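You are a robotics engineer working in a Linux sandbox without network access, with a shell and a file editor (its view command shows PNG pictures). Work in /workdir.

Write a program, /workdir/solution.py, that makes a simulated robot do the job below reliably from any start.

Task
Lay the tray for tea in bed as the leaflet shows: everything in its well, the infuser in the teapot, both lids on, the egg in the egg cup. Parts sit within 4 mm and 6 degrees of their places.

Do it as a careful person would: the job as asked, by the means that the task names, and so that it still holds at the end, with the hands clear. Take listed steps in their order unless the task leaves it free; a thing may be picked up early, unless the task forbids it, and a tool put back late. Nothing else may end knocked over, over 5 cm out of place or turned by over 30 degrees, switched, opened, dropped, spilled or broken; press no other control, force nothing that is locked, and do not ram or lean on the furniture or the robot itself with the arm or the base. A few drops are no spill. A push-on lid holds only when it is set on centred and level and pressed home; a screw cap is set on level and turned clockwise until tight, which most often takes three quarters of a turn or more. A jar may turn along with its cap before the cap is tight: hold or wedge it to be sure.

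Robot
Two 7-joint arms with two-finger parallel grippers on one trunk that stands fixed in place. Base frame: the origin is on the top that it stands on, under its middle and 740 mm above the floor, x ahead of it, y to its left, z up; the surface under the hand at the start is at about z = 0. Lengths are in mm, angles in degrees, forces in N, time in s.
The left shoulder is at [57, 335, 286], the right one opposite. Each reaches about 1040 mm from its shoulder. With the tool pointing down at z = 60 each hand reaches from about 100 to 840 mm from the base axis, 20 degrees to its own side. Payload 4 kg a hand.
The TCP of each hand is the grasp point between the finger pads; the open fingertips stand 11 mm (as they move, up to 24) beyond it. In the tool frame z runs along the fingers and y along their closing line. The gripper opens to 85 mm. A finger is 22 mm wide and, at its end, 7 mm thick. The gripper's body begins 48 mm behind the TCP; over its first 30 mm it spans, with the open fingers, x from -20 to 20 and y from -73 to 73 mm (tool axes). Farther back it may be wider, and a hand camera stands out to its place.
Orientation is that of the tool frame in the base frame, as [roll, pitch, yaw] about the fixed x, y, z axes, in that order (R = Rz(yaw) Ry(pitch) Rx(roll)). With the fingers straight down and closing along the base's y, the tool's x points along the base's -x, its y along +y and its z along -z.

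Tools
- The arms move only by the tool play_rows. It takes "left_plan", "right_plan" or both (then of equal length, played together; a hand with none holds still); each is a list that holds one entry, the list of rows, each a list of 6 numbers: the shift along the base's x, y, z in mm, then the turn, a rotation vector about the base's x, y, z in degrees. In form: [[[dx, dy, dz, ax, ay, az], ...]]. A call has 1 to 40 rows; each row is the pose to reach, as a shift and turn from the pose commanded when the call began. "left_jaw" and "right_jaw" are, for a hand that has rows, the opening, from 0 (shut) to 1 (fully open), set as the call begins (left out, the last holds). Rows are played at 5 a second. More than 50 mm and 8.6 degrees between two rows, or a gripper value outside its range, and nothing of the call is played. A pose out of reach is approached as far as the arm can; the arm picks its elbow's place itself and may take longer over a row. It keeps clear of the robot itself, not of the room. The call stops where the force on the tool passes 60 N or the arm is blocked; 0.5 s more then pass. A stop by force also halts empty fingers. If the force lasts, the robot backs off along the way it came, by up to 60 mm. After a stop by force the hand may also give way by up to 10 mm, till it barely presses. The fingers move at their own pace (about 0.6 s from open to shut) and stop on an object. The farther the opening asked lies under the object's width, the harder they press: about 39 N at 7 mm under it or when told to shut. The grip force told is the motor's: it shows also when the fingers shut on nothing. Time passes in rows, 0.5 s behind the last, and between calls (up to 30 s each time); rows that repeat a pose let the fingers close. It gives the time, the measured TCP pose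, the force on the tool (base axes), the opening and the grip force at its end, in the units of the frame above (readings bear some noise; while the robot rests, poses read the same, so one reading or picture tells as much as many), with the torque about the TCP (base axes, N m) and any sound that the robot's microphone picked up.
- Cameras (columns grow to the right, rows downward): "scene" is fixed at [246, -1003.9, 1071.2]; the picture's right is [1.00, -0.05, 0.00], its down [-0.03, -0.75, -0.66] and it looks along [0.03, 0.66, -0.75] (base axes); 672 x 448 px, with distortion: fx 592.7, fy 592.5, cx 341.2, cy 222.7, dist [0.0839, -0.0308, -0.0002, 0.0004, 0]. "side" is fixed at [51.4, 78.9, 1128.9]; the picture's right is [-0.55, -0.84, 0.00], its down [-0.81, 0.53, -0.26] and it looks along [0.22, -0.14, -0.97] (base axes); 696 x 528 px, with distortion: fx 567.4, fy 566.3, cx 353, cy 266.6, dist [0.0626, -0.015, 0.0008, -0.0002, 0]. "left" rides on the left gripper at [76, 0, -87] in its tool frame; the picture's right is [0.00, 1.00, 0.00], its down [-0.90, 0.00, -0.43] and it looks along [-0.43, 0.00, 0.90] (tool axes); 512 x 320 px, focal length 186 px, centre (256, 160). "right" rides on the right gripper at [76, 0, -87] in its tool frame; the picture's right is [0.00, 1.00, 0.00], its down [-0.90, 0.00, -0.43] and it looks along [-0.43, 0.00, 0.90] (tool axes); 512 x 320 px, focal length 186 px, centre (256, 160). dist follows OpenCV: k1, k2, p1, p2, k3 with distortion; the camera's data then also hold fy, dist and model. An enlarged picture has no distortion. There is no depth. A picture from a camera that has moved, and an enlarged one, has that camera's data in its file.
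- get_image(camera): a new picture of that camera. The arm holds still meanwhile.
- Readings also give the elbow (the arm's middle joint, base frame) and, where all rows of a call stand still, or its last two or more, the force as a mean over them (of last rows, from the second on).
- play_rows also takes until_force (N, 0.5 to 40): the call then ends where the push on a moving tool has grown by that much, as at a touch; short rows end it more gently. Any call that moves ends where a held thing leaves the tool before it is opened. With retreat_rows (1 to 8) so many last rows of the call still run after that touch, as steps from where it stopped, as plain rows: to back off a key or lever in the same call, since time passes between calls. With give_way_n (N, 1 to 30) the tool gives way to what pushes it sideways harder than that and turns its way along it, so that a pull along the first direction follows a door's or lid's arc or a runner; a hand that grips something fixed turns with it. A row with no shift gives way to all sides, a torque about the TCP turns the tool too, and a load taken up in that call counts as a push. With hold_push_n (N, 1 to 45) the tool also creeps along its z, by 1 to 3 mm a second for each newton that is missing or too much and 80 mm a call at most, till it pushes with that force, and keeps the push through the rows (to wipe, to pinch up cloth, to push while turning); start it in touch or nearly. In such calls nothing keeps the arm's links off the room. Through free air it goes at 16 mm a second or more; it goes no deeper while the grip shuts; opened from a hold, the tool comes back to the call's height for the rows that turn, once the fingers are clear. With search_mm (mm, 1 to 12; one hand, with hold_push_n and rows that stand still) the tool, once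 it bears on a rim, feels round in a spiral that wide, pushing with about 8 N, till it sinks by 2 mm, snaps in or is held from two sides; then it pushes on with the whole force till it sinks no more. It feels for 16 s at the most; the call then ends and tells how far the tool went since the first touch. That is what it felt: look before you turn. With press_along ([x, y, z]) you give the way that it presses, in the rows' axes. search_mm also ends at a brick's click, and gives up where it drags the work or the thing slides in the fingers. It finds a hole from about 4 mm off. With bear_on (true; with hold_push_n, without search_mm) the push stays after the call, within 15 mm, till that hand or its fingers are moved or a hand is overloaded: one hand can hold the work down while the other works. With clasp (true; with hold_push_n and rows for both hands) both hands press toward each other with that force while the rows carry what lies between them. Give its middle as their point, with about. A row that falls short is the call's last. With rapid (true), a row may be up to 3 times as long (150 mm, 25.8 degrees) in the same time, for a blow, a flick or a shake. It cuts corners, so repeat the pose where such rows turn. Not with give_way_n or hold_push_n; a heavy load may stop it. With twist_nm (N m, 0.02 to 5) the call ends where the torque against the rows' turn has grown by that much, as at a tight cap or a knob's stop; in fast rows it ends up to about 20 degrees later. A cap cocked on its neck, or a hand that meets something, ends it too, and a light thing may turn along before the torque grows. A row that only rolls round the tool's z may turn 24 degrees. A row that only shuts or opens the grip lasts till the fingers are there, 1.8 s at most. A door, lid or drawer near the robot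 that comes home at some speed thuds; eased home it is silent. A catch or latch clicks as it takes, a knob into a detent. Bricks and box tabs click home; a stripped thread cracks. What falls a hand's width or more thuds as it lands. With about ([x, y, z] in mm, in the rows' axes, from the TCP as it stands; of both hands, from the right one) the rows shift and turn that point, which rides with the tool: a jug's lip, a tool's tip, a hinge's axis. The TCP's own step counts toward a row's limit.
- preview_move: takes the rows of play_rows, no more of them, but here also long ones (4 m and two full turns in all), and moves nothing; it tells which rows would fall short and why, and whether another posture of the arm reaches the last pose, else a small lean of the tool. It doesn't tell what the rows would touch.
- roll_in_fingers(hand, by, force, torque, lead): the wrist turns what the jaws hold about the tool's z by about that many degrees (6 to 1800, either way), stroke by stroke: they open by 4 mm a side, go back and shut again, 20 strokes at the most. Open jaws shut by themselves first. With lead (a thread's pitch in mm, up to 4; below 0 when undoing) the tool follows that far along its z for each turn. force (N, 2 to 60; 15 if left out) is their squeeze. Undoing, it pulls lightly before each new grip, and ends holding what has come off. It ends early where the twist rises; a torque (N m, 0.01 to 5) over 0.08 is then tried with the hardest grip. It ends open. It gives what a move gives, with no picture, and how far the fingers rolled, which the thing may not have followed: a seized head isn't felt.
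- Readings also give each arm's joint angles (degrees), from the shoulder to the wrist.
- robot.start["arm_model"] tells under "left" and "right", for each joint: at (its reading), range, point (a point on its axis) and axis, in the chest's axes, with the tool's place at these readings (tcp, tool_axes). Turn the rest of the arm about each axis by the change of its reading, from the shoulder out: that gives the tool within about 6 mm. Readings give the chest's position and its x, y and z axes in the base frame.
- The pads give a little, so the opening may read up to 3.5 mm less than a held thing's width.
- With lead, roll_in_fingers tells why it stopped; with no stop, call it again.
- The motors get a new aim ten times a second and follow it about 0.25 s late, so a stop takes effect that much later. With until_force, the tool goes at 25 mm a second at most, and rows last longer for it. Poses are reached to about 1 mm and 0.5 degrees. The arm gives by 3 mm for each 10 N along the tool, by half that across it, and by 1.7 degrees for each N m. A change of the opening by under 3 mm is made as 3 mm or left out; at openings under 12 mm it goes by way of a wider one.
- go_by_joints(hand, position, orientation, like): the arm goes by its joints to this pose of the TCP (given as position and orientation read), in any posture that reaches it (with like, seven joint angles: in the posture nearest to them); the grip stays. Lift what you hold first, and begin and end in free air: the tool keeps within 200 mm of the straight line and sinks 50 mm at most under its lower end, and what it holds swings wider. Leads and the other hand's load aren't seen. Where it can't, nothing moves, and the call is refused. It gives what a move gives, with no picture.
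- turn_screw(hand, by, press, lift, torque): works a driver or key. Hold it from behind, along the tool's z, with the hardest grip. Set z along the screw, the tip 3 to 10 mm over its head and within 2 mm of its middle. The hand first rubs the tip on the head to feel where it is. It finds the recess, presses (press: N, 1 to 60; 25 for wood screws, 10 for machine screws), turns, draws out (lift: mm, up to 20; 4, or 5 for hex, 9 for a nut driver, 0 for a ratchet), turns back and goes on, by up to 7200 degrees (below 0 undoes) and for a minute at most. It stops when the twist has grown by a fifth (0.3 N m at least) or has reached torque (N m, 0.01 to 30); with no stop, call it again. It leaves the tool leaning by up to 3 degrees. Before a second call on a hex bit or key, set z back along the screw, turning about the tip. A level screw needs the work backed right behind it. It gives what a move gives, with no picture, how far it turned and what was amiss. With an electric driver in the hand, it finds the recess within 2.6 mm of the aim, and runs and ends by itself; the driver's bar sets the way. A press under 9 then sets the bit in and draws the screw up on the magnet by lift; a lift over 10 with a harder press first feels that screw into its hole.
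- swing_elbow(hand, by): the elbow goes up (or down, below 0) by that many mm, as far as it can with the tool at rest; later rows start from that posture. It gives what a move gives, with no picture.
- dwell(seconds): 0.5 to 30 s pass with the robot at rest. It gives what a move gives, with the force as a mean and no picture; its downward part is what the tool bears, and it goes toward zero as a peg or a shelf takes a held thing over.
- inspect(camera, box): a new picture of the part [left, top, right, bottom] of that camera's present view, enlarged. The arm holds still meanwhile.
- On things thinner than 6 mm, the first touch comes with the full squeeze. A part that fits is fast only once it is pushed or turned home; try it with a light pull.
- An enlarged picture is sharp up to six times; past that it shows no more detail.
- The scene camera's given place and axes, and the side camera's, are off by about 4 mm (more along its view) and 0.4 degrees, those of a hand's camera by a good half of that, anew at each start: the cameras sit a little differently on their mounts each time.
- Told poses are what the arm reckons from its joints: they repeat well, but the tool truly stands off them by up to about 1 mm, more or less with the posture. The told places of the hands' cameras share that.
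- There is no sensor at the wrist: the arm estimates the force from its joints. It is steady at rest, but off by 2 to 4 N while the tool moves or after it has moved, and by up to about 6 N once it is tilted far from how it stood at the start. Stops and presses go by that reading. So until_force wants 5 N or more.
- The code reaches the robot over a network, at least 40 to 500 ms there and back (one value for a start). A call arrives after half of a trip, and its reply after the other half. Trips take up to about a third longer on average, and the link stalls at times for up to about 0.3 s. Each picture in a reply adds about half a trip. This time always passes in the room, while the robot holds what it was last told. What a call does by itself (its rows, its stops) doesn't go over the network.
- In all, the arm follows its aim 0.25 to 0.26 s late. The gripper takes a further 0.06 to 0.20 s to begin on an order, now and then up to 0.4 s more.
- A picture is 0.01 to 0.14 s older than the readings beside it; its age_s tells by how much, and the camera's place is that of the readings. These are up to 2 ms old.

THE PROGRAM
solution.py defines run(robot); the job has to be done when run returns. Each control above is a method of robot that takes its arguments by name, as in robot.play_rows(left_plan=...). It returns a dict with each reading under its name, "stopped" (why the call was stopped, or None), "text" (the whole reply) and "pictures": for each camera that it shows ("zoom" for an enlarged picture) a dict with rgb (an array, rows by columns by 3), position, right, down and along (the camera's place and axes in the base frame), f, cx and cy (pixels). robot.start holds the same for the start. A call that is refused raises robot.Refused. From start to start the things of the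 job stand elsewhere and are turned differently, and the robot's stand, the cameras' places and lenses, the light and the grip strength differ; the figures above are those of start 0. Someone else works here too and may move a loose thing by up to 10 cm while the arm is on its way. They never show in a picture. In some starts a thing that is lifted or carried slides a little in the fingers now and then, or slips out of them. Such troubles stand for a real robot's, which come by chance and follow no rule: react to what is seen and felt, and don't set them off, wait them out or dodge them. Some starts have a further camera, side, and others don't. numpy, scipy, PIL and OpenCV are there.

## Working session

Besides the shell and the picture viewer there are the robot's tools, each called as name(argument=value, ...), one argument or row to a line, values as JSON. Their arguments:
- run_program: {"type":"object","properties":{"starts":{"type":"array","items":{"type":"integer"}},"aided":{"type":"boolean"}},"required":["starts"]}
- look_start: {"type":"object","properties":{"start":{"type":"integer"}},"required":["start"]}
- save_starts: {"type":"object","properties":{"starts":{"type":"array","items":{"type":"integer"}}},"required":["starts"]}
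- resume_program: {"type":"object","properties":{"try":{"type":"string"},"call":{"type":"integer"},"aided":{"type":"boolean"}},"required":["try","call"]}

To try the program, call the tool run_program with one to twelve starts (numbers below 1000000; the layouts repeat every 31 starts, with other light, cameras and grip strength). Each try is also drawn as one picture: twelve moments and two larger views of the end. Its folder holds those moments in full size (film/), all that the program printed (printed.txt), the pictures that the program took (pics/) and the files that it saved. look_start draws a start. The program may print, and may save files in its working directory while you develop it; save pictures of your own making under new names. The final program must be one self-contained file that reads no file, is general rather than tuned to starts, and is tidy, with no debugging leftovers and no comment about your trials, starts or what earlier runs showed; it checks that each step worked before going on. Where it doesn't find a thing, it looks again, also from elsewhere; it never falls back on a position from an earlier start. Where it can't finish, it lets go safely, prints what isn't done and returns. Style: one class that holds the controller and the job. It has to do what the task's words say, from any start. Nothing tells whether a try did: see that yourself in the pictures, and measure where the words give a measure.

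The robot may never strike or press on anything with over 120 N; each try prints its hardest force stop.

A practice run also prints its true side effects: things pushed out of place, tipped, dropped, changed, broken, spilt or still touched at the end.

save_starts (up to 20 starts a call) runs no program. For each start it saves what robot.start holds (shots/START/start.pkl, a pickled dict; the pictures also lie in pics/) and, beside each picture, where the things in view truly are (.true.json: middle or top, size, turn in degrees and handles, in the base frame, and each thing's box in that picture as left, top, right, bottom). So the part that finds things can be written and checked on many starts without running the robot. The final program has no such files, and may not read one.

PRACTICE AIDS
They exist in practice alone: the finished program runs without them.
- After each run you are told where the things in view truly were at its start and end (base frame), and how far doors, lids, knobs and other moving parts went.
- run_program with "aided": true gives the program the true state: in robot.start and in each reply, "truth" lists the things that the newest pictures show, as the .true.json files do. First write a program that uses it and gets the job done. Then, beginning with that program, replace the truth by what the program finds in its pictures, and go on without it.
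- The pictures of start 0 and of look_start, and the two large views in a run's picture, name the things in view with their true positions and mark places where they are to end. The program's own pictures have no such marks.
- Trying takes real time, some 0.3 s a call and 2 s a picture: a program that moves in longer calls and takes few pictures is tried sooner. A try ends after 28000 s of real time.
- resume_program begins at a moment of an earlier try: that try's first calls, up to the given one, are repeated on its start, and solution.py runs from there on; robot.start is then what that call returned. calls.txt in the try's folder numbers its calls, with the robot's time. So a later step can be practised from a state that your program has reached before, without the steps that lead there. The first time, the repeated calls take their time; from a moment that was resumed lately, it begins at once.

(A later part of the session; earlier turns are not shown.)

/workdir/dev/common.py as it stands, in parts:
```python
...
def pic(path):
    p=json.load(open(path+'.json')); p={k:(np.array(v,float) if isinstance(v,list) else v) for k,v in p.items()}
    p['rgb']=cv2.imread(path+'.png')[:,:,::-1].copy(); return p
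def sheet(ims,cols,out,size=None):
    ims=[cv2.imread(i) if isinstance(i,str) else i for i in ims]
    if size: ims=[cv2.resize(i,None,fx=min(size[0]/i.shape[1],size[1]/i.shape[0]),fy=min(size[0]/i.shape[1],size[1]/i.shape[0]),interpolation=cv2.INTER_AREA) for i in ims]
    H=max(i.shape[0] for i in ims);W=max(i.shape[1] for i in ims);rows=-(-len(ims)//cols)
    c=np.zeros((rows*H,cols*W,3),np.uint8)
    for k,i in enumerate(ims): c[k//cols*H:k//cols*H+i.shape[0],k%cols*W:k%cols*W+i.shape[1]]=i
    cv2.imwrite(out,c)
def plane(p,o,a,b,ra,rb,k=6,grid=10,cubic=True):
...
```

View /workdir/out/a.png

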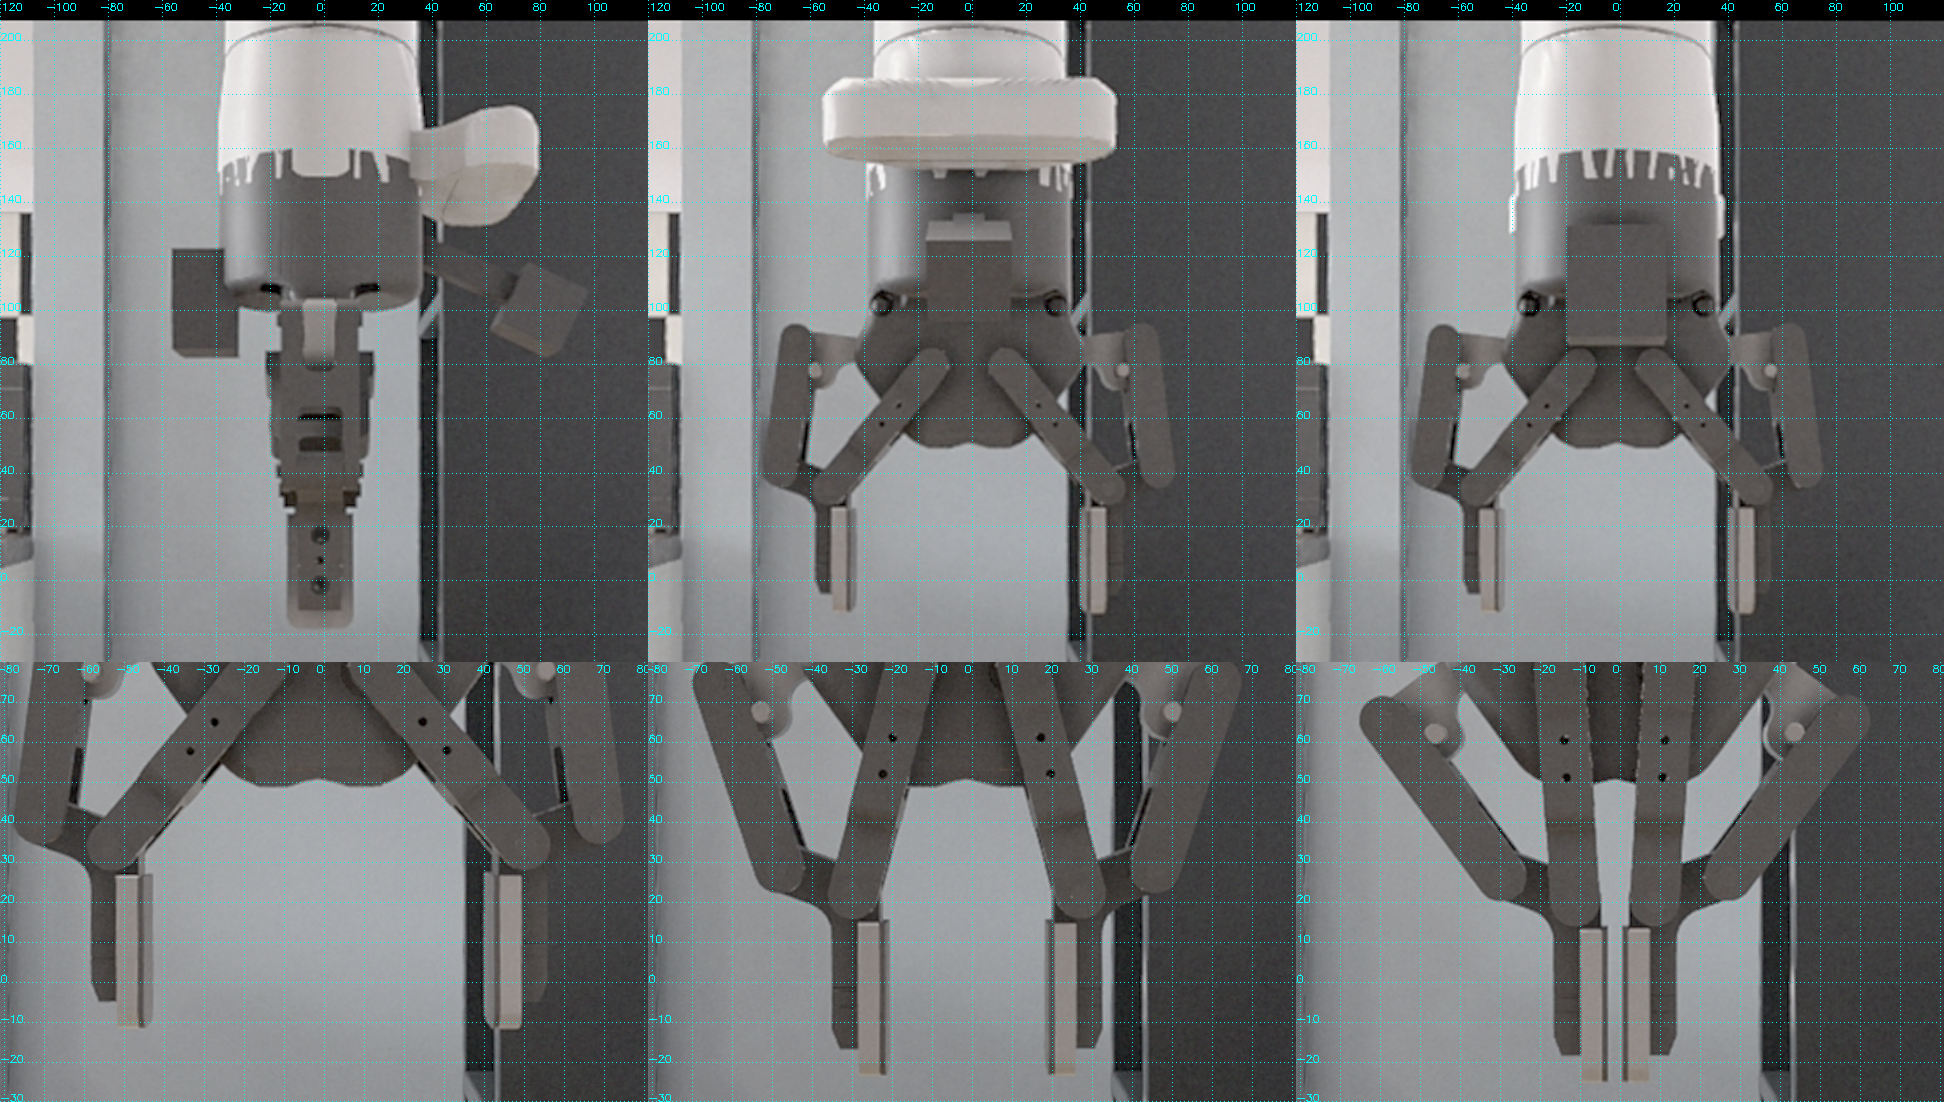

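```bash
cd /workdir; grep -E "^(JUG|SUGAR|EGG|CUP)" -A2 runs/008_start19/log.txt | grep -oE "^(JUG|SUGAR|EGG|CUP) \(array\([^)]*\)|'centre.*" | cut -c1-150; python3 - <<'E'
import sys; sys.path.insert(0,'dev')
from common import *
d='runs/008_start19/pics/'
P=lambda n:pic(d+f'{n:03d}_zoom')
def g(im): return np.clip((im/255.)**.7*255,0,255).astype(np.uint8)
k=5
A=[g(plane(P(n),[380,-80,320-21.2+10-68],[1,0,0],[0,0,1],(-60,60),(-10,80),k,10)) for n in (57,60)]
A.append(g(plane(P(100),[380,80,310-22.2+36-54],[1,0,0],[0,0,1],(-30,30),(-10,80),k,10)))
A.append(g(plane(P(115),[380.5,90,320-24+20-68],[1,0,0],[0,0,1],(-10,80),(-10,80),k,10)))
B=[g(plane(P(n),[380,-80,320-19.4+8-50],[1,0,0],[0,0,1],(-40,40),(-10,60),k,10)) for n in (76,79,81)]
A=np.hstack(A);B=np.hstack(B)
B=np.pad(B,((0,0),(0,A.shape[1]-B.shape[1]),(0,0)))
C=np.hstack([g(cv2.imread(d+f'{n:03d}_zoom.png'))[::-1,::-1] for n in (124,126,127,128)])[:,:A.shape[1]]
cv2.imwrite('out/a.png',np.vstack([A,B,C]))
E
```

```text
JUG (array([379.6, -79.8, 319.6])
'centre': [367.0, -80.0, 274.0], 'size': [52.0, 80.0, 68.0], 'yaw': 90.0, 'tilt': 0, 'foot_top_z': [240.0, 309.0]}
JUG (array([380.5, -80. , 320.4])
'centre': [380.0, -67.0, 275.0], 'size': [52.0, 80.0, 68.0], 'yaw': 0.0, 'tilt': 0, 'foot_top_z': [241.0, 309.0]}
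SUGAR (array([379.8, -79.4, 319.6])
'centre': [380.0, -80.0, 283.0], 'size': [58.0, 58.0, 50.0], 'yaw': 180.0, 'tilt': 0, 'foot_top_z': [257.0, 308.0]}
SUGAR (array([380. , -79.4, 319.9])
'centre': [380.0, -80.0, 283.0], 'size': [58.0, 58.0, 50.0], 'yaw': -140.0, 'tilt': 0, 'foot_top_z': [258.0, 308.0]}
SUGAR (array([380.5, -79.9, 320.3])
'centre': [380.0, -80.0, 283.0], 'size': [58.0, 58.0, 50.0], 'yaw': 140.0, 'tilt': 0, 'foot_top_z': [258.0, 309.0]}
EGG (array([380. ,  80. , 309.8])
'centre': [380.0, 81.0, 297.0], 'size': [42.0, 40.0, 54.0], 'yaw': 87.0, 'tilt': 0, 'foot_top_z': [269.0, 324.0]}
CUP (array([340. ,  90.4, 320.1])
'centre': [287.0, 90.0, 282.0], 'size': [84.0, 113.0, 68.0], 'yaw': 90.0, 'tilt': 0, 'foot_top_z': [248.0, 316.0]}
```

View /workdir/out/a.png

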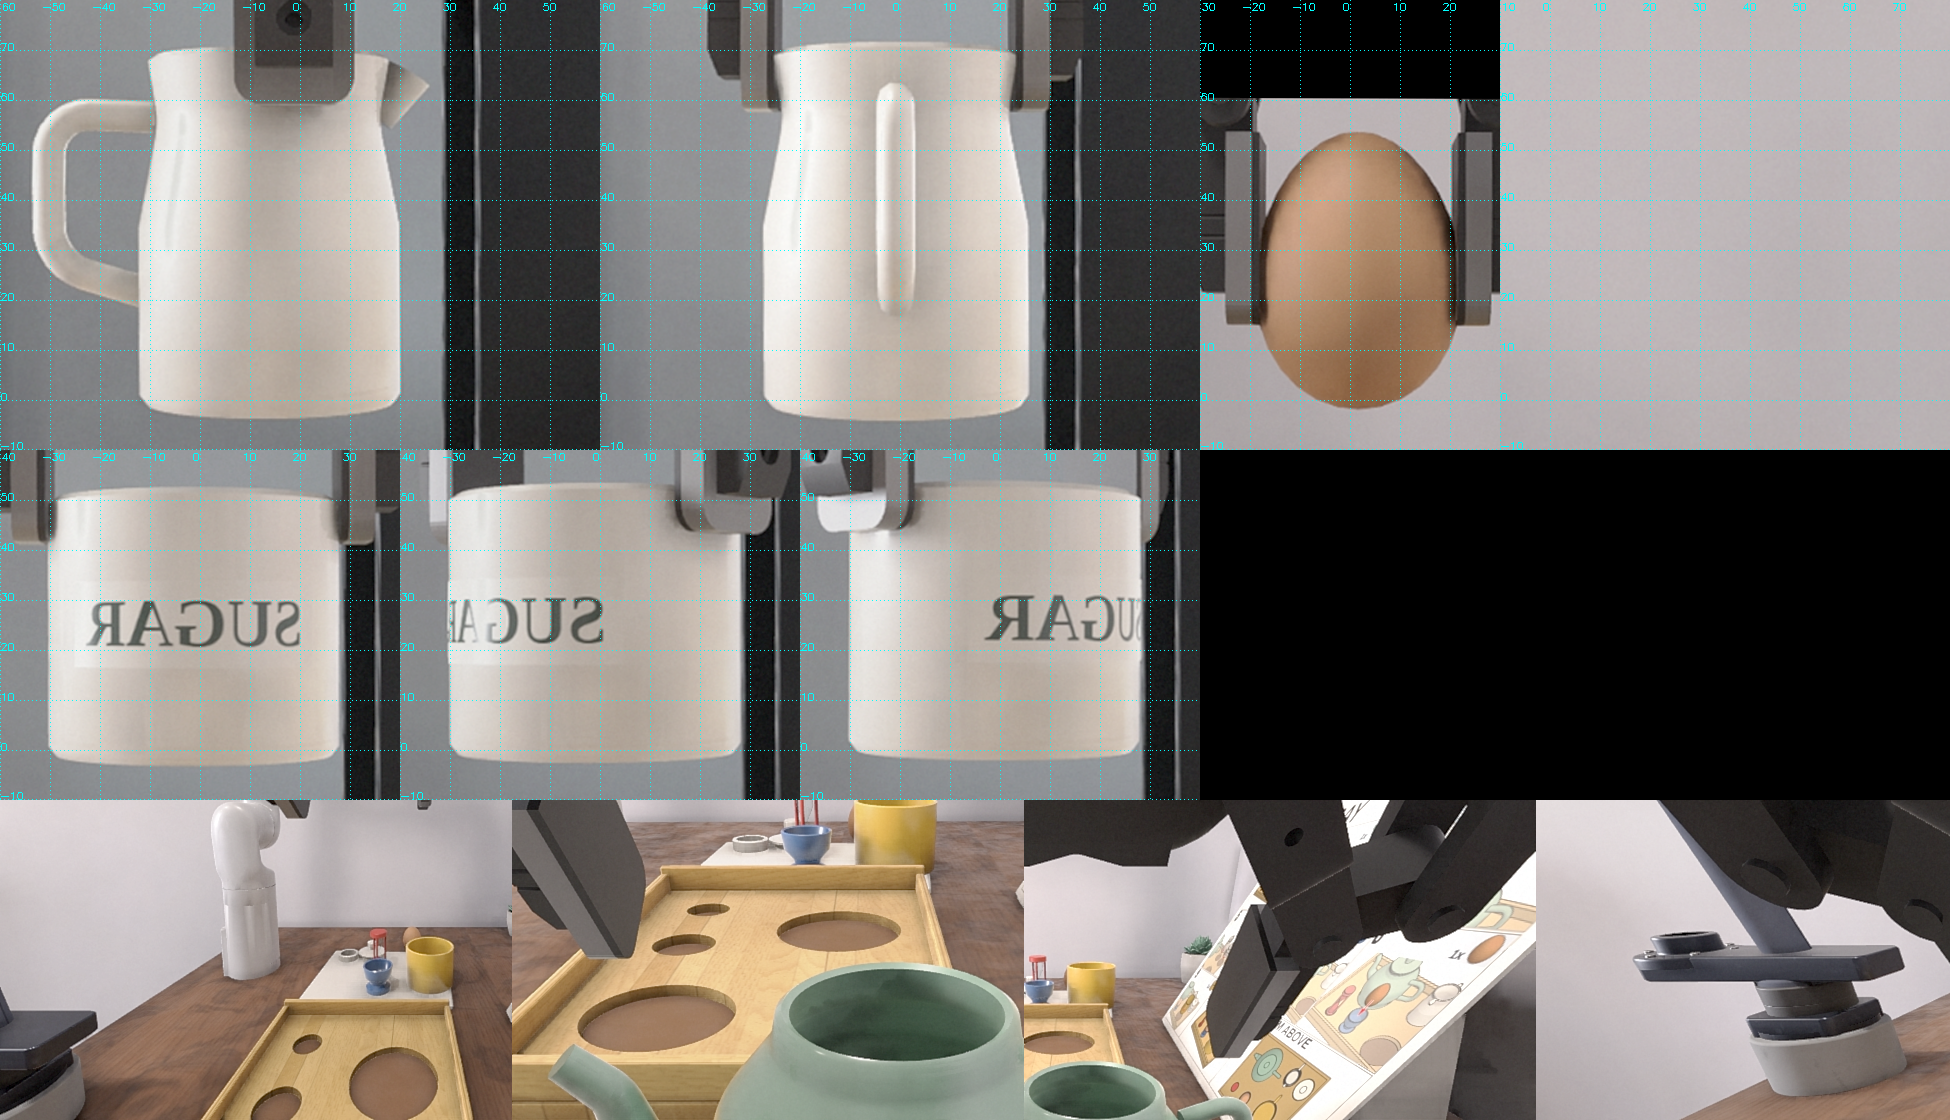

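```bash
cd /workdir; ls; ls dev runs; cat dev/common.py; cat dev/x_base.py
```

```text
dev
out
pics
runs
shots
solution.py
start0
dev:
common.py
sheet.py
x1.py
x2.py
x3.py
x4.py
x_base.py

runs:
003_start2
004_start4
005_start3
006_start3
007_start24
008_start19
import json,pickle,numpy as np,os
def load(s): return pickle.load(open(f'/workdir/shots/{s}/start.pkl','rb'))
def truth(s):
    T={}
    for c in ['scene','side','left','right']:
        p=f'/workdir/shots/{s}/pics/000_{c}.true.json'
        if os.path.exists(p):
            for t in json.load(open(p))['things']: T[t['name']]=t
    return T
import cv2
def proj(p,X):
    X=np.asarray(X,float)-np.asarray(p['position']); z=X@np.asarray(p['along']); u=X@np.asarray(p['right'])/z; v=X@np.asarray(p['down'])/z
    if 'dist' in p:
        k1,k2,p1,p2,k3=p['dist']; r=u*u+v*v; k=1+k1*r+k2*r*r+k3*r**3
        u,v=u*k+2*p1*u*v+p2*(r+2*u*u), v*k+p1*(r+2*v*v)+2*p2*u*v
        bad=(r>3)|(z<=0)
    else: bad=z<=0
    out=np.stack([p['f']*u+p['cx'],p.get('fy',p['f'])*v+p['cy']],-1)
    out[bad]=-1e4
    return out
def ortho(p,x0,x1,y0,y1,z=0,res=1.5,grid=100):
    xs=np.arange(x1,x0,-res); ys=np.arange(y1,y0,-res)
    X=np.stack([*np.meshgrid(xs,ys,indexing='ij'),np.full((len(xs),len(ys)),z)],-1)
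    uv=(proj(p,X)-0.5).astype(np.float32)
    im=cv2.remap(np.ascontiguousarray(p['rgb'][:,:,::-1]),uv[...,0],uv[...,1],cv2.INTER_LINEAR)
    if grid:
        for x in range(int(np.ceil(x0/grid))*grid,int(x1),grid):
            r=int((x1-x)/res); im[r:r+1,::3]=(0,255,255); cv2.putText(im,str(x),(0,r),0,.4,(0,255,255))
        for y in range(int(np.ceil(y0/grid))*grid,int(y1),grid):
            c=int((y1-y)/res); im[::3,c:c+1]=(0,255,255); cv2.putText(im,str(y),(c,10),0,.4,(0,255,255))
    return im
def pic(path):
    p=json.load(open(path+'.json')); p={k:(np.array(v,float) if isinstance(v,list) else v) for k,v in p.items()}
    p['rgb']=cv2.imread(path+'.png')[:,:,::-1].copy(); return p
def sheet(ims,cols,out,size=None):
    ims=[cv2.imread(i) if isinstance(i,str) else i for i in ims]
    if size: ims=[cv2.resize(i,None,fx=min(size[0]/i.shape[1],size[1]/i.shape[0]),fy=min(size[0]/i.shape[1],size[1]/i.shape[0]),interpolation=cv2.INTER_AREA) for i in ims]
    H=max(i.shape[0] for i in ims);W=max(i.shape[1] for i in ims);rows=-(-len(ims)//cols)
    c=np.zeros((rows*H,cols*W,3),np.uint8)
    for k,i in enumerate(ims): c[k//cols*H:k//cols*H+i.shape[0],k%cols*W:k%cols*W+i.shape[1]]=i
    cv2.imwrite(out,c)
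def plane(p,o,a,b,ra,rb,k=6,grid=10,cubic=True):
    "image on plane o + u*a + v*b; u right, v up"
    us=np.arange(ra[0],ra[1],1/k);vs=np.arange(rb[1],rb[0],-1/k)
    X=np.array(o,float)+us[None,:,None]*np.array(a,float)+vs[:,None,None]*np.array(b,float)
    uv=(proj(p,X)-.5).astype(np.float32)
    im=cv2.remap(np.ascontiguousarray(p['rgb'][:,:,::-1]),uv[...,0],uv[...,1],cv2.INTER_CUBIC)
    if grid:
        for u in range(int(np.ceil(ra[0]/grid))*grid,int(ra[1]),grid):
            c=int(round((u-ra[0])*k));im[::4,c]=(255,255,0);cv2.putText(im,str(u),(c-8,10),0,.35,(255,255,0))
        for v in range(int(np.ceil(rb[0]/grid))*grid,int(rb[1]),grid):
            r=min(int(round((rb[1]-v)*k)),len(im)-1);im[r,::4]=(255,255,0);cv2.putText(im,str(v),(0,r),0,.35,(255,255,0))
    return im
def axial(p,o,ra,rb,k=6,az=None):
    d=np.array(o)-p['position'];d[2]=0;d/=np.linalg.norm(d);a=np.array([d[1],-d[0],0])
    if az is not None: a=np.array([np.cos(np.radians(az)),np.sin(np.radians(az)),0])
    return plane(p,o,a,[0,0,1],ra,rb,k)
import numpy as np, cv2, json, time, pickle
from scipy.spatial.transform import Rotation as Ro
np.set_printoptions(precision=1,suppress=True,linewidth=150)
def rot(axis,deg):
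    a=np.asarray(axis,float); return Ro.from_rotvec(a/np.linalg.norm(a)*np.radians(deg)).as_matrix()
def toolR(cam_az,lean=0):
    "camera side azimuth; lean>0: fingers point toward the camera side"
    x=np.array([np.cos(np.radians(cam_az)),np.sin(np.radians(cam_az)),0]); z=np.array([0,0,-1.]); y=np.cross(z,x)
    return rot(y,lean)@np.stack([x,y,z],1)
class Arm:
    def __init__(s,m,chest):
        P=np.array(m['point']);A=np.array(m['axis']);tcp=np.array(m['tcp']);R=np.array(m['tool_axes'])
        for i in range(7):
            r=rot(A[i],-m['at'][i])
            P[i+1:]=(P[i+1:]-P[i])@r.T+P[i];A[i+1:]=A[i+1:]@r.T;tcp=r@(tcp-P[i])+P[i];R=R@r.T
        s.P=P+chest;s.A=np.round(A);s.tcp=tcp+chest;s.R=np.round(R.T)
    def fk(s,q):
        R=np.eye(3);t=np.zeros(3);P=[];A=[]
        for i in range(7):
            p=R@s.P[i]+t;a=R@s.A[i];P.append(p);A.append(a)
            r=rot(a,q[i]);R=r@R;t=r@(t-p)+p
        return np.array(P),np.array(A),R@s.tcp+t,R@s.R
    def ik(s,p,R,psi=0):
        S=np.array([s.P[0][0],s.P[0][1],s.P[1][2]]);W=p-R[:,2]*309.5;d=np.linalg.norm(W-S);n=(W-S)/d
        a,b=420.8,314.3
        if d>=a+b or d<245: return None
        c=(a*a+d*d-b*b)/(2*d);h=np.sqrt(a*a-c*c);u=np.array([0,0,1.])-n*n[2];u/=np.linalg.norm(u)
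        E=S+c*n+h*(rot(n,psi)@u)
        e=(E-S)/a;f=(W-E)/b
        q1=np.degrees(np.arctan2(e[1],e[0]));q2=np.degrees(np.arccos(e[2]))
        R2=rot([0,0,1],q1)@rot([0,1,0],q2);g=R2.T@f
        q3=np.degrees(np.arctan2(g[1],g[0]));q4=np.degrees(np.arccos(g[2]))
        R4=R2@rot([0,0,1],q3)@rot([0,1,0],q4);M=R4.T@R@s.R.T
        q5=np.degrees(np.arctan2(M[1,2],M[0,2]));q6=np.degrees(np.arccos(M[2,2]));q7=np.degrees(np.arctan2(M[2,1],-M[2,0]))
        return np.array([q1,q2,q3,q4,q5,q6,q7])*s.A.sum(1)
    def psi(s,q):
        P,A,p,R=s.fk(q);S=np.array([s.P[0][0],s.P[0][1],s.P[1][2]]);n=P[5]-S;n/=np.linalg.norm(n)
        u=np.array([0,0,1.])-n*n[2];u/=np.linalg.norm(u);v=np.cross(n,u);e=P[3]-S
        return np.degrees(np.arctan2(e@v,e@u))
class X:
    def __init__(s,robot):
        s.r=robot;s.last=dict(robot.start);s.arm={h:Arm(robot.start['arm_model'][h],np.array([0,0,285.8])) for h in('left','right')}
        s.T={t['name']:t for t in robot.start.get('truth',[])};s.n=0
    def upd(s,r):
        s.last.update(r)
        for t in r.get('truth',[]): s.T[t['name']]=t
        return r
    def pose(s,h): return np.array(s.last[h+'_position']),Ro.from_euler('xyz',s.last[h+'_orientation'],degrees=True).as_matrix()
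    def q(s,h): return np.array(s.last[h+'_joint angles'])
    def show(s,h,tag=''):
        p,R=s.pose(h);P,A,p2,R2=s.arm[h].fk(s.q(h))
        print(tag,h,'t',s.last['time'],p,s.last[h+'_orientation'],'q',s.q(h),'psi %.1f'%s.arm[h].psi(s.q(h)),'fkerr',p2-p,'F',s.last[h+'_contact_force'],'w',s.last[h+'_gripper_width'],s.last[h+'_grasp_force'],s.last['stopped'] or '')
    def joints(s,h,p,R,psi=0):
        p=np.array(p,float);q=s.arm[h].ik(p,R,psi);t=time.time()
        try: r=s.upd(s.r.go_by_joints(hand=h,position=p.tolist(),orientation=Ro.from_matrix(R).as_euler('xyz',degrees=True).tolist(),like=q.tolist()))
        except s.r.Refused as e: print('REFUSED',p,q,e);return None
        print('  asked',p,q,'real %.1f'%(time.time()-t));s.show(h,'J');return r
    def line(s,h,p,R=None,step=40,jaw=None,**kw):
        p0,R0=s.pose(h);R=R0 if R is None else R;d=np.array(p,float)-p0;w=Ro.from_matrix(R@R0.T).as_rotvec(degrees=True)
        n=int(max(1,np.ceil(np.linalg.norm(d)/step),np.ceil(np.linalg.norm(w)/8)));t=time.time()
        if jaw is not None: kw[h+'_jaw']=jaw
        r=s.upd(s.r.play_rows(**{h+'_plan':[[(np.r_[d,w]*(i+1)/n).tolist() for i in range(n)]]},**kw));s.show(h,'L real %.1f'%(time.time()-t));return r
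    def jaw(s,h,w):
        r=s.upd(s.r.play_rows(**{h+'_plan':[[[0.]*6]],h+'_jaw':w/85}));s.show(h,'G');return r
    def zoom(s,h,X,rad,cam=None):
        if cam is None:
            p,R=s.pose(h);c=p+R@[76,0,-87];ax=R@np.array([[0,1,0],[-.902,0,-.432],[-.432,0,.902]]).T;v=(np.array(X)-c)@ax;f=185.5;cx,cy=256,160;cam=h
        else:
            k=s.r.start['pictures'][cam];v=np.stack([k['right'],k['down'],k['along']])@(np.array(X)-k['position']);f,cx,cy=k['f'],k['cx'],k['cy']
        u=np.array([cx+f*v[0]/v[2],cy+f*v[1]/v[2]]);r=f*rad/v[2]
        box=[u[0]-r*1.6,u[1]-r,u[0]+r*1.6,u[1]+r];box=np.clip(box,0,[2*cx,2*cy]*2);t=time.time()
        r=s.upd(s.r.inspect(camera=cam,box=[int(b) for b in box]));print('zoom',box,r['text'][:20],'real %.1f'%(time.time()-t));return r
```

```bash
cd /workdir; cat dev/x3.py; cat shots/0/pics/*scene*.true.json | head -150
```

```text
def tip(w): return 11+(np.sqrt(57.15**2-(w/2-4.9)**2)-43.0)*13/13.9
def run(robot):
    import sys; sys.stdout=open("log.txt","w",buffering=1)
    x=X(robot)
    x.joints('left',[400,200,330],toolR(0)); x.joints('right',[400,-330,330],toolR(0))
    for c in('scene','side','left','right'): x.upd(robot.get_image(camera=c))
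    def tr(n): t=x.T[n]; return np.array([t['centre'][0],t['centre'][1],t['foot_top_z'][0]]),t['yaw']
    x.joints('left',[500,330,60],toolR(90))
    for w in (85,60,40,20,0):
        x.jaw('left',w); x.line('left',[500,330,tip(w)+5]); x.line('left',[500,330,tip(w)-6],step=1,until_force=6); print('tip',tip(w)); x.upd(robot.dwell(seconds=.5)); x.show('left','dwell'); x.line('left',[500,330,60])
    x.jaw('left',85);x.line('left',[500,330,200]);x.joints('left',[400,200,330],toolR(0))
    c,ty=tr('bamboo bed tray'); Rt=rot([0,0,1],ty)
    def well(u,v,z): return c+Rt@[u,v,z]
    def pp(h,n,off,az,lean,w,depth,top,goal,dyaw,opening=85,high=130):
        print('=====',n)
        o,yaw=tr(n); o=o+rot([0,0,1],yaw)@off; R=toolR(az,lean); g=o+[0,0,top-depth]-R[:,2]*tip(w)
        x.joints(h,g+[0,0,90],R); x.jaw(h,opening); x.zoom(h,o+[0,0,top/2],70)
        x.line(h,g,step=20); x.zoom(h,o+[0,0,top/2],70); x.jaw(h,0)
        x.line(h,g+[0,0,high],step=20); x.upd(robot.dwell(seconds=.5)); x.show(h,'dwell'); x.zoom(h,o+[0,0,top/2+high],70);print(x.T[n])
        D=rot([0,0,1],dyaw); g2=goal+D@(g-o); R2=D@R
        x.line(h,g2+[0,0,high],R2,step=30); x.line(h,g2+[0,0,16],R2,step=20); x.upd(robot.get_image(camera=h));print(x.T[n]); print('goal',g2)
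        r=x.line(h,g2+[0,0,-6],R2,step=2,until_force=6); x.upd(robot.dwell(seconds=.5)); x.show(h,'dwell')
        x.jaw(h,min(85,max(w+10,20))); x.line(h,g2+[0,0,90],step=20); x.jaw(h,85); x.zoom(h,goal+[0,0,top/2],90); print(x.T[n],goal)
        x.line(h,[*g2[:2],260])
    _,y=tr('small green teapot'); tp=well(-62,45,5)
    pp('right','small green teapot',[0,0,0],y+0,0,68,7.5,92,tp,ty-y)
    tp=tr('small green teapot')[0]
    pp('right','steel infuser',[0,0,0],0,0,68,8,55,tp+[0,0,40],0)
    pp('right','green teapot lid',[0,0,0],-40,-15,20,11,31,tp+[0,0,88],40,40)
    pp('right','white sugar pot',[0,0,0],90,0,58,20,50,well(134,61,5),0)
    _,y=tr('white milk jug')
    pp('right','white milk jug',[0,-14,0],y-90,0,45,12,68,well(68,65,5),ty-y,65)
    x.joints('right',[400,-400,330],toolR(0))
    sp=tr('white sugar pot')[0]
    pp('left','white sugar lid',[0,0,0],-40,-15,20,11,31,sp+[0,0,43],-20,40,150)
    pp('left','red sand timer',[0,0,0],-20,-10,32,12,78,well(-114,-66.5,5),0,50)
    pp('left','blue egg cup',[0,0,0],-90,0,50,14,45,well(-30,-66.5,5),0,70)
    ec=tr('blue egg cup')[0]
    pp('left','boiled egg',[0,0,0],0,-20,41,32,54,ec+[0,0,27],-90,60)
    _,y=tr('yellow cup')
    o=np.array([40.5,-14.5,0])
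    pp('left','yellow cup',o,y-90,0,3,25,68,well(88+40.5,-52.5,5),ty-y,30)
    x.joints('left',[400,200,330],toolR(0)); x.upd(robot.get_image(camera='scene'))
{"time_s": 0.0, "things": [{"name": "bamboo bed tray", "centre": [313.0, -15.0, 18.0], "size": [360.0, 240.0, 36.0], "yaw": -90.0, "tilt": 0, "foot_top_z": [0.0, 36.0], "box": [299, 143, 407, 264]}, {"name": "small green teapot", "centre": [389.0, -277.0, 54.0], "size": [188.0, 112.0, 92.0], "yaw": 12.0, "tilt": 0, "foot_top_z": [8.0, 100.0], "box": [348, 250, 434, 306]}, {"name": "yellow cup", "centre": [378.0, 296.0, 42.0], "size": [84.0, 113.0, 68.0], "yaw": 170.0, "tilt": 0, "foot_top_z": [8.0, 76.0], "box": [351, 87, 381, 126]}, {"name": "white milk jug", "centre": [562.0, -433.0, 34.0], "size": [52.0, 80.0, 68.0], "yaw": 135.0, "tilt": 0, "foot_top_z": [0.0, 68.0], "box": [474, 322, 506, 362]}, {"name": "white sugar pot", "centre": [352.0, -435.0, 31.0], "size": [58.0, 58.0, 50.0], "yaw": -21.0, "tilt": 13, "foot_top_z": [-3.0, 64.0], "box": [365, 332, 398, 368]}, {"name": "blue egg cup", "centre": [513.0, 314.0, 23.0], "size": [52.0, 50.0, 45.0], "yaw": 54.0, "tilt": 0, "foot_top_z": [0.0, 45.0], "box": [405, 102, 410, 121]}, {"name": "red sand timer", "centre": [290.0, 325.0, 47.0], "size": [32.0, 31.0, 78.0], "yaw": 56.0, "tilt": 0, "foot_top_z": [8.0, 86.0], "box": [328, 88, 340, 117]}, {"name": "steel infuser", "centre": [198.0, -287.0, 36.0], "size": [68.0, 66.0, 55.0], "yaw": -129.0, "tilt": 0, "foot_top_z": [8.0, 63.0], "box": [284, 268, 317, 307]}, {"name": "green teapot lid", "centre": [236.0, -393.0, 24.0], "size": [68.0, 68.0, 31.0], "yaw": -165.0, "tilt": 0, "foot_top_z": [8.0, 39.0], "box": [304, 322, 338, 353]}, {"name": "white sugar lid", "centre": [201.0, 278.0, 24.0], "size": [58.0, 58.0, 31.0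], "yaw": 72.0, "tilt": 0, "foot_top_z": [8.0, 39.0], "box": [291, 115, 313, 131]}, {"name": "boiled egg", "centre": [320.0, 422.0, 27.0], "size": [42.0, 40.0, 54.0], "yaw": 114.0, "tilt": 0, "foot_top_z": [0.0, 54.0], "box": [336, 78, 350, 96]}, {"name": "tea tray leaflet", "centre": [593.0, 25.0, 133.0], "size": [420.0, 193.0, 265.0], "yaw": -90.0, "tilt": 0, "foot_top_z": [0.0, 265.0], "box": [411, 47, 529, 256]}, {"name": "white egg board", "centre": [318.0, 290.0, 10.0], "size": [200.0, 250.0, 20.0], "yaw": -90.0, "tilt": 0, "foot_top_z": [0.0, 20.0], "box": [299, 100, 393, 146]}, {"name": "succulent", "centre": [670.0, 515.0, 53.0], "size": [84.0, 84.0, 105.0], "yaw": -160.0, "tilt": 0, "foot_top_z": [0.0, 105.0], "box": [449, 40, 474, 78]}, {"name": "white china board", "centre": [347.0, -320.0, 4.0], "size": [310.0, 200.0, 8.0], "yaw": 12.0, "tilt": 0, "foot_top_z": [0.0, 8.0], "box": [297, 256, 459, 367]}]}
```

View /workdir/start0/pics/000_side.png

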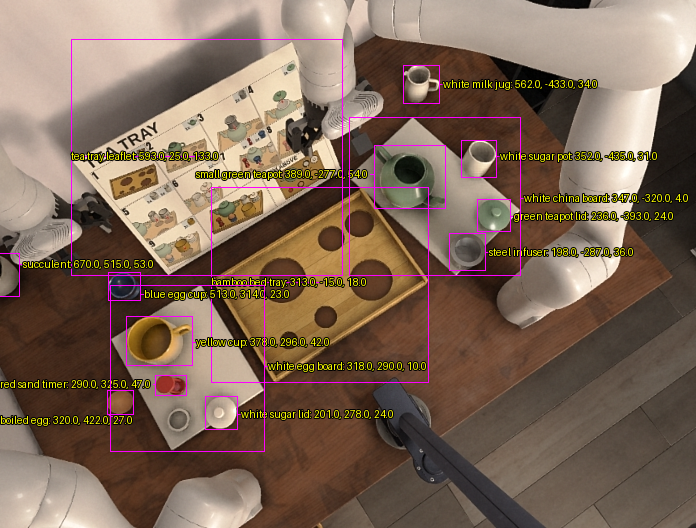

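```bash
cd /workdir; ls out | head -80; ls runs/003_start2; ls runs/007_start24/pics | grep png | tr '\n' ' '; ls runs/007_start24; python -c "
import sys; sys.path.insert(0,'dev')
from common import *
import glob
fs=['runs/006_start3/pics/%s_zoom.png'%k for k in ['006','007','008','009','012','014','015','019','030','031','032','033','035','038','039','042']]
sheet(fs,4,'out/recap1.png',(400,250))
"
```

```text
a.png
a1.png
b.png
calls.txt
film
film.png
leaf0.png
leaf1.png
leaf2.png
leaf3.png
leaf4.png
leaf5.png
leaf6.png
leaf7.png
pics
printed.txt
solution.py
000_left.png 000_right.png 000_scene.png 000_side.png 005_scene.png 006_side.png 007_left.png 008_right.png 047_zoom.png 049_zoom.png 054_zoom.png 058_right.png 065_zoom.png 070_zoom.png 072_zoom.png 077_zoom.png 081_right.png 088_zoom.png 093_zoom.png 095_zoom.png 100_zoom.png 104_right.png 111_zoom.png 116_zoom.png 118_zoom.png 122_zoom.png 126_right.png 133_zoom.png 138_zoom.png 140_zoom.png 144_zoom.png 148_right.png 154_zoom.png 161_zoom.png 163_zoom.png 167_zoom.png 171_left.png 177_zoom.png 182_zoom.png 184_zoom.png 188_zoom.png 191_left.png 198_zoom.png 202_zoom.png 205_zoom.png 209_zoom.png 212_left.png 219_zoom.png 223_zoom.png 225_zoom.png 229_zoom.png 233_left.png 239_zoom.png 244_zoom.png 246_zoom.png 250_zoom.png 253_left.png calls.txt
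film
film.png
log.txt
pics
printed.txt
solution.py
```

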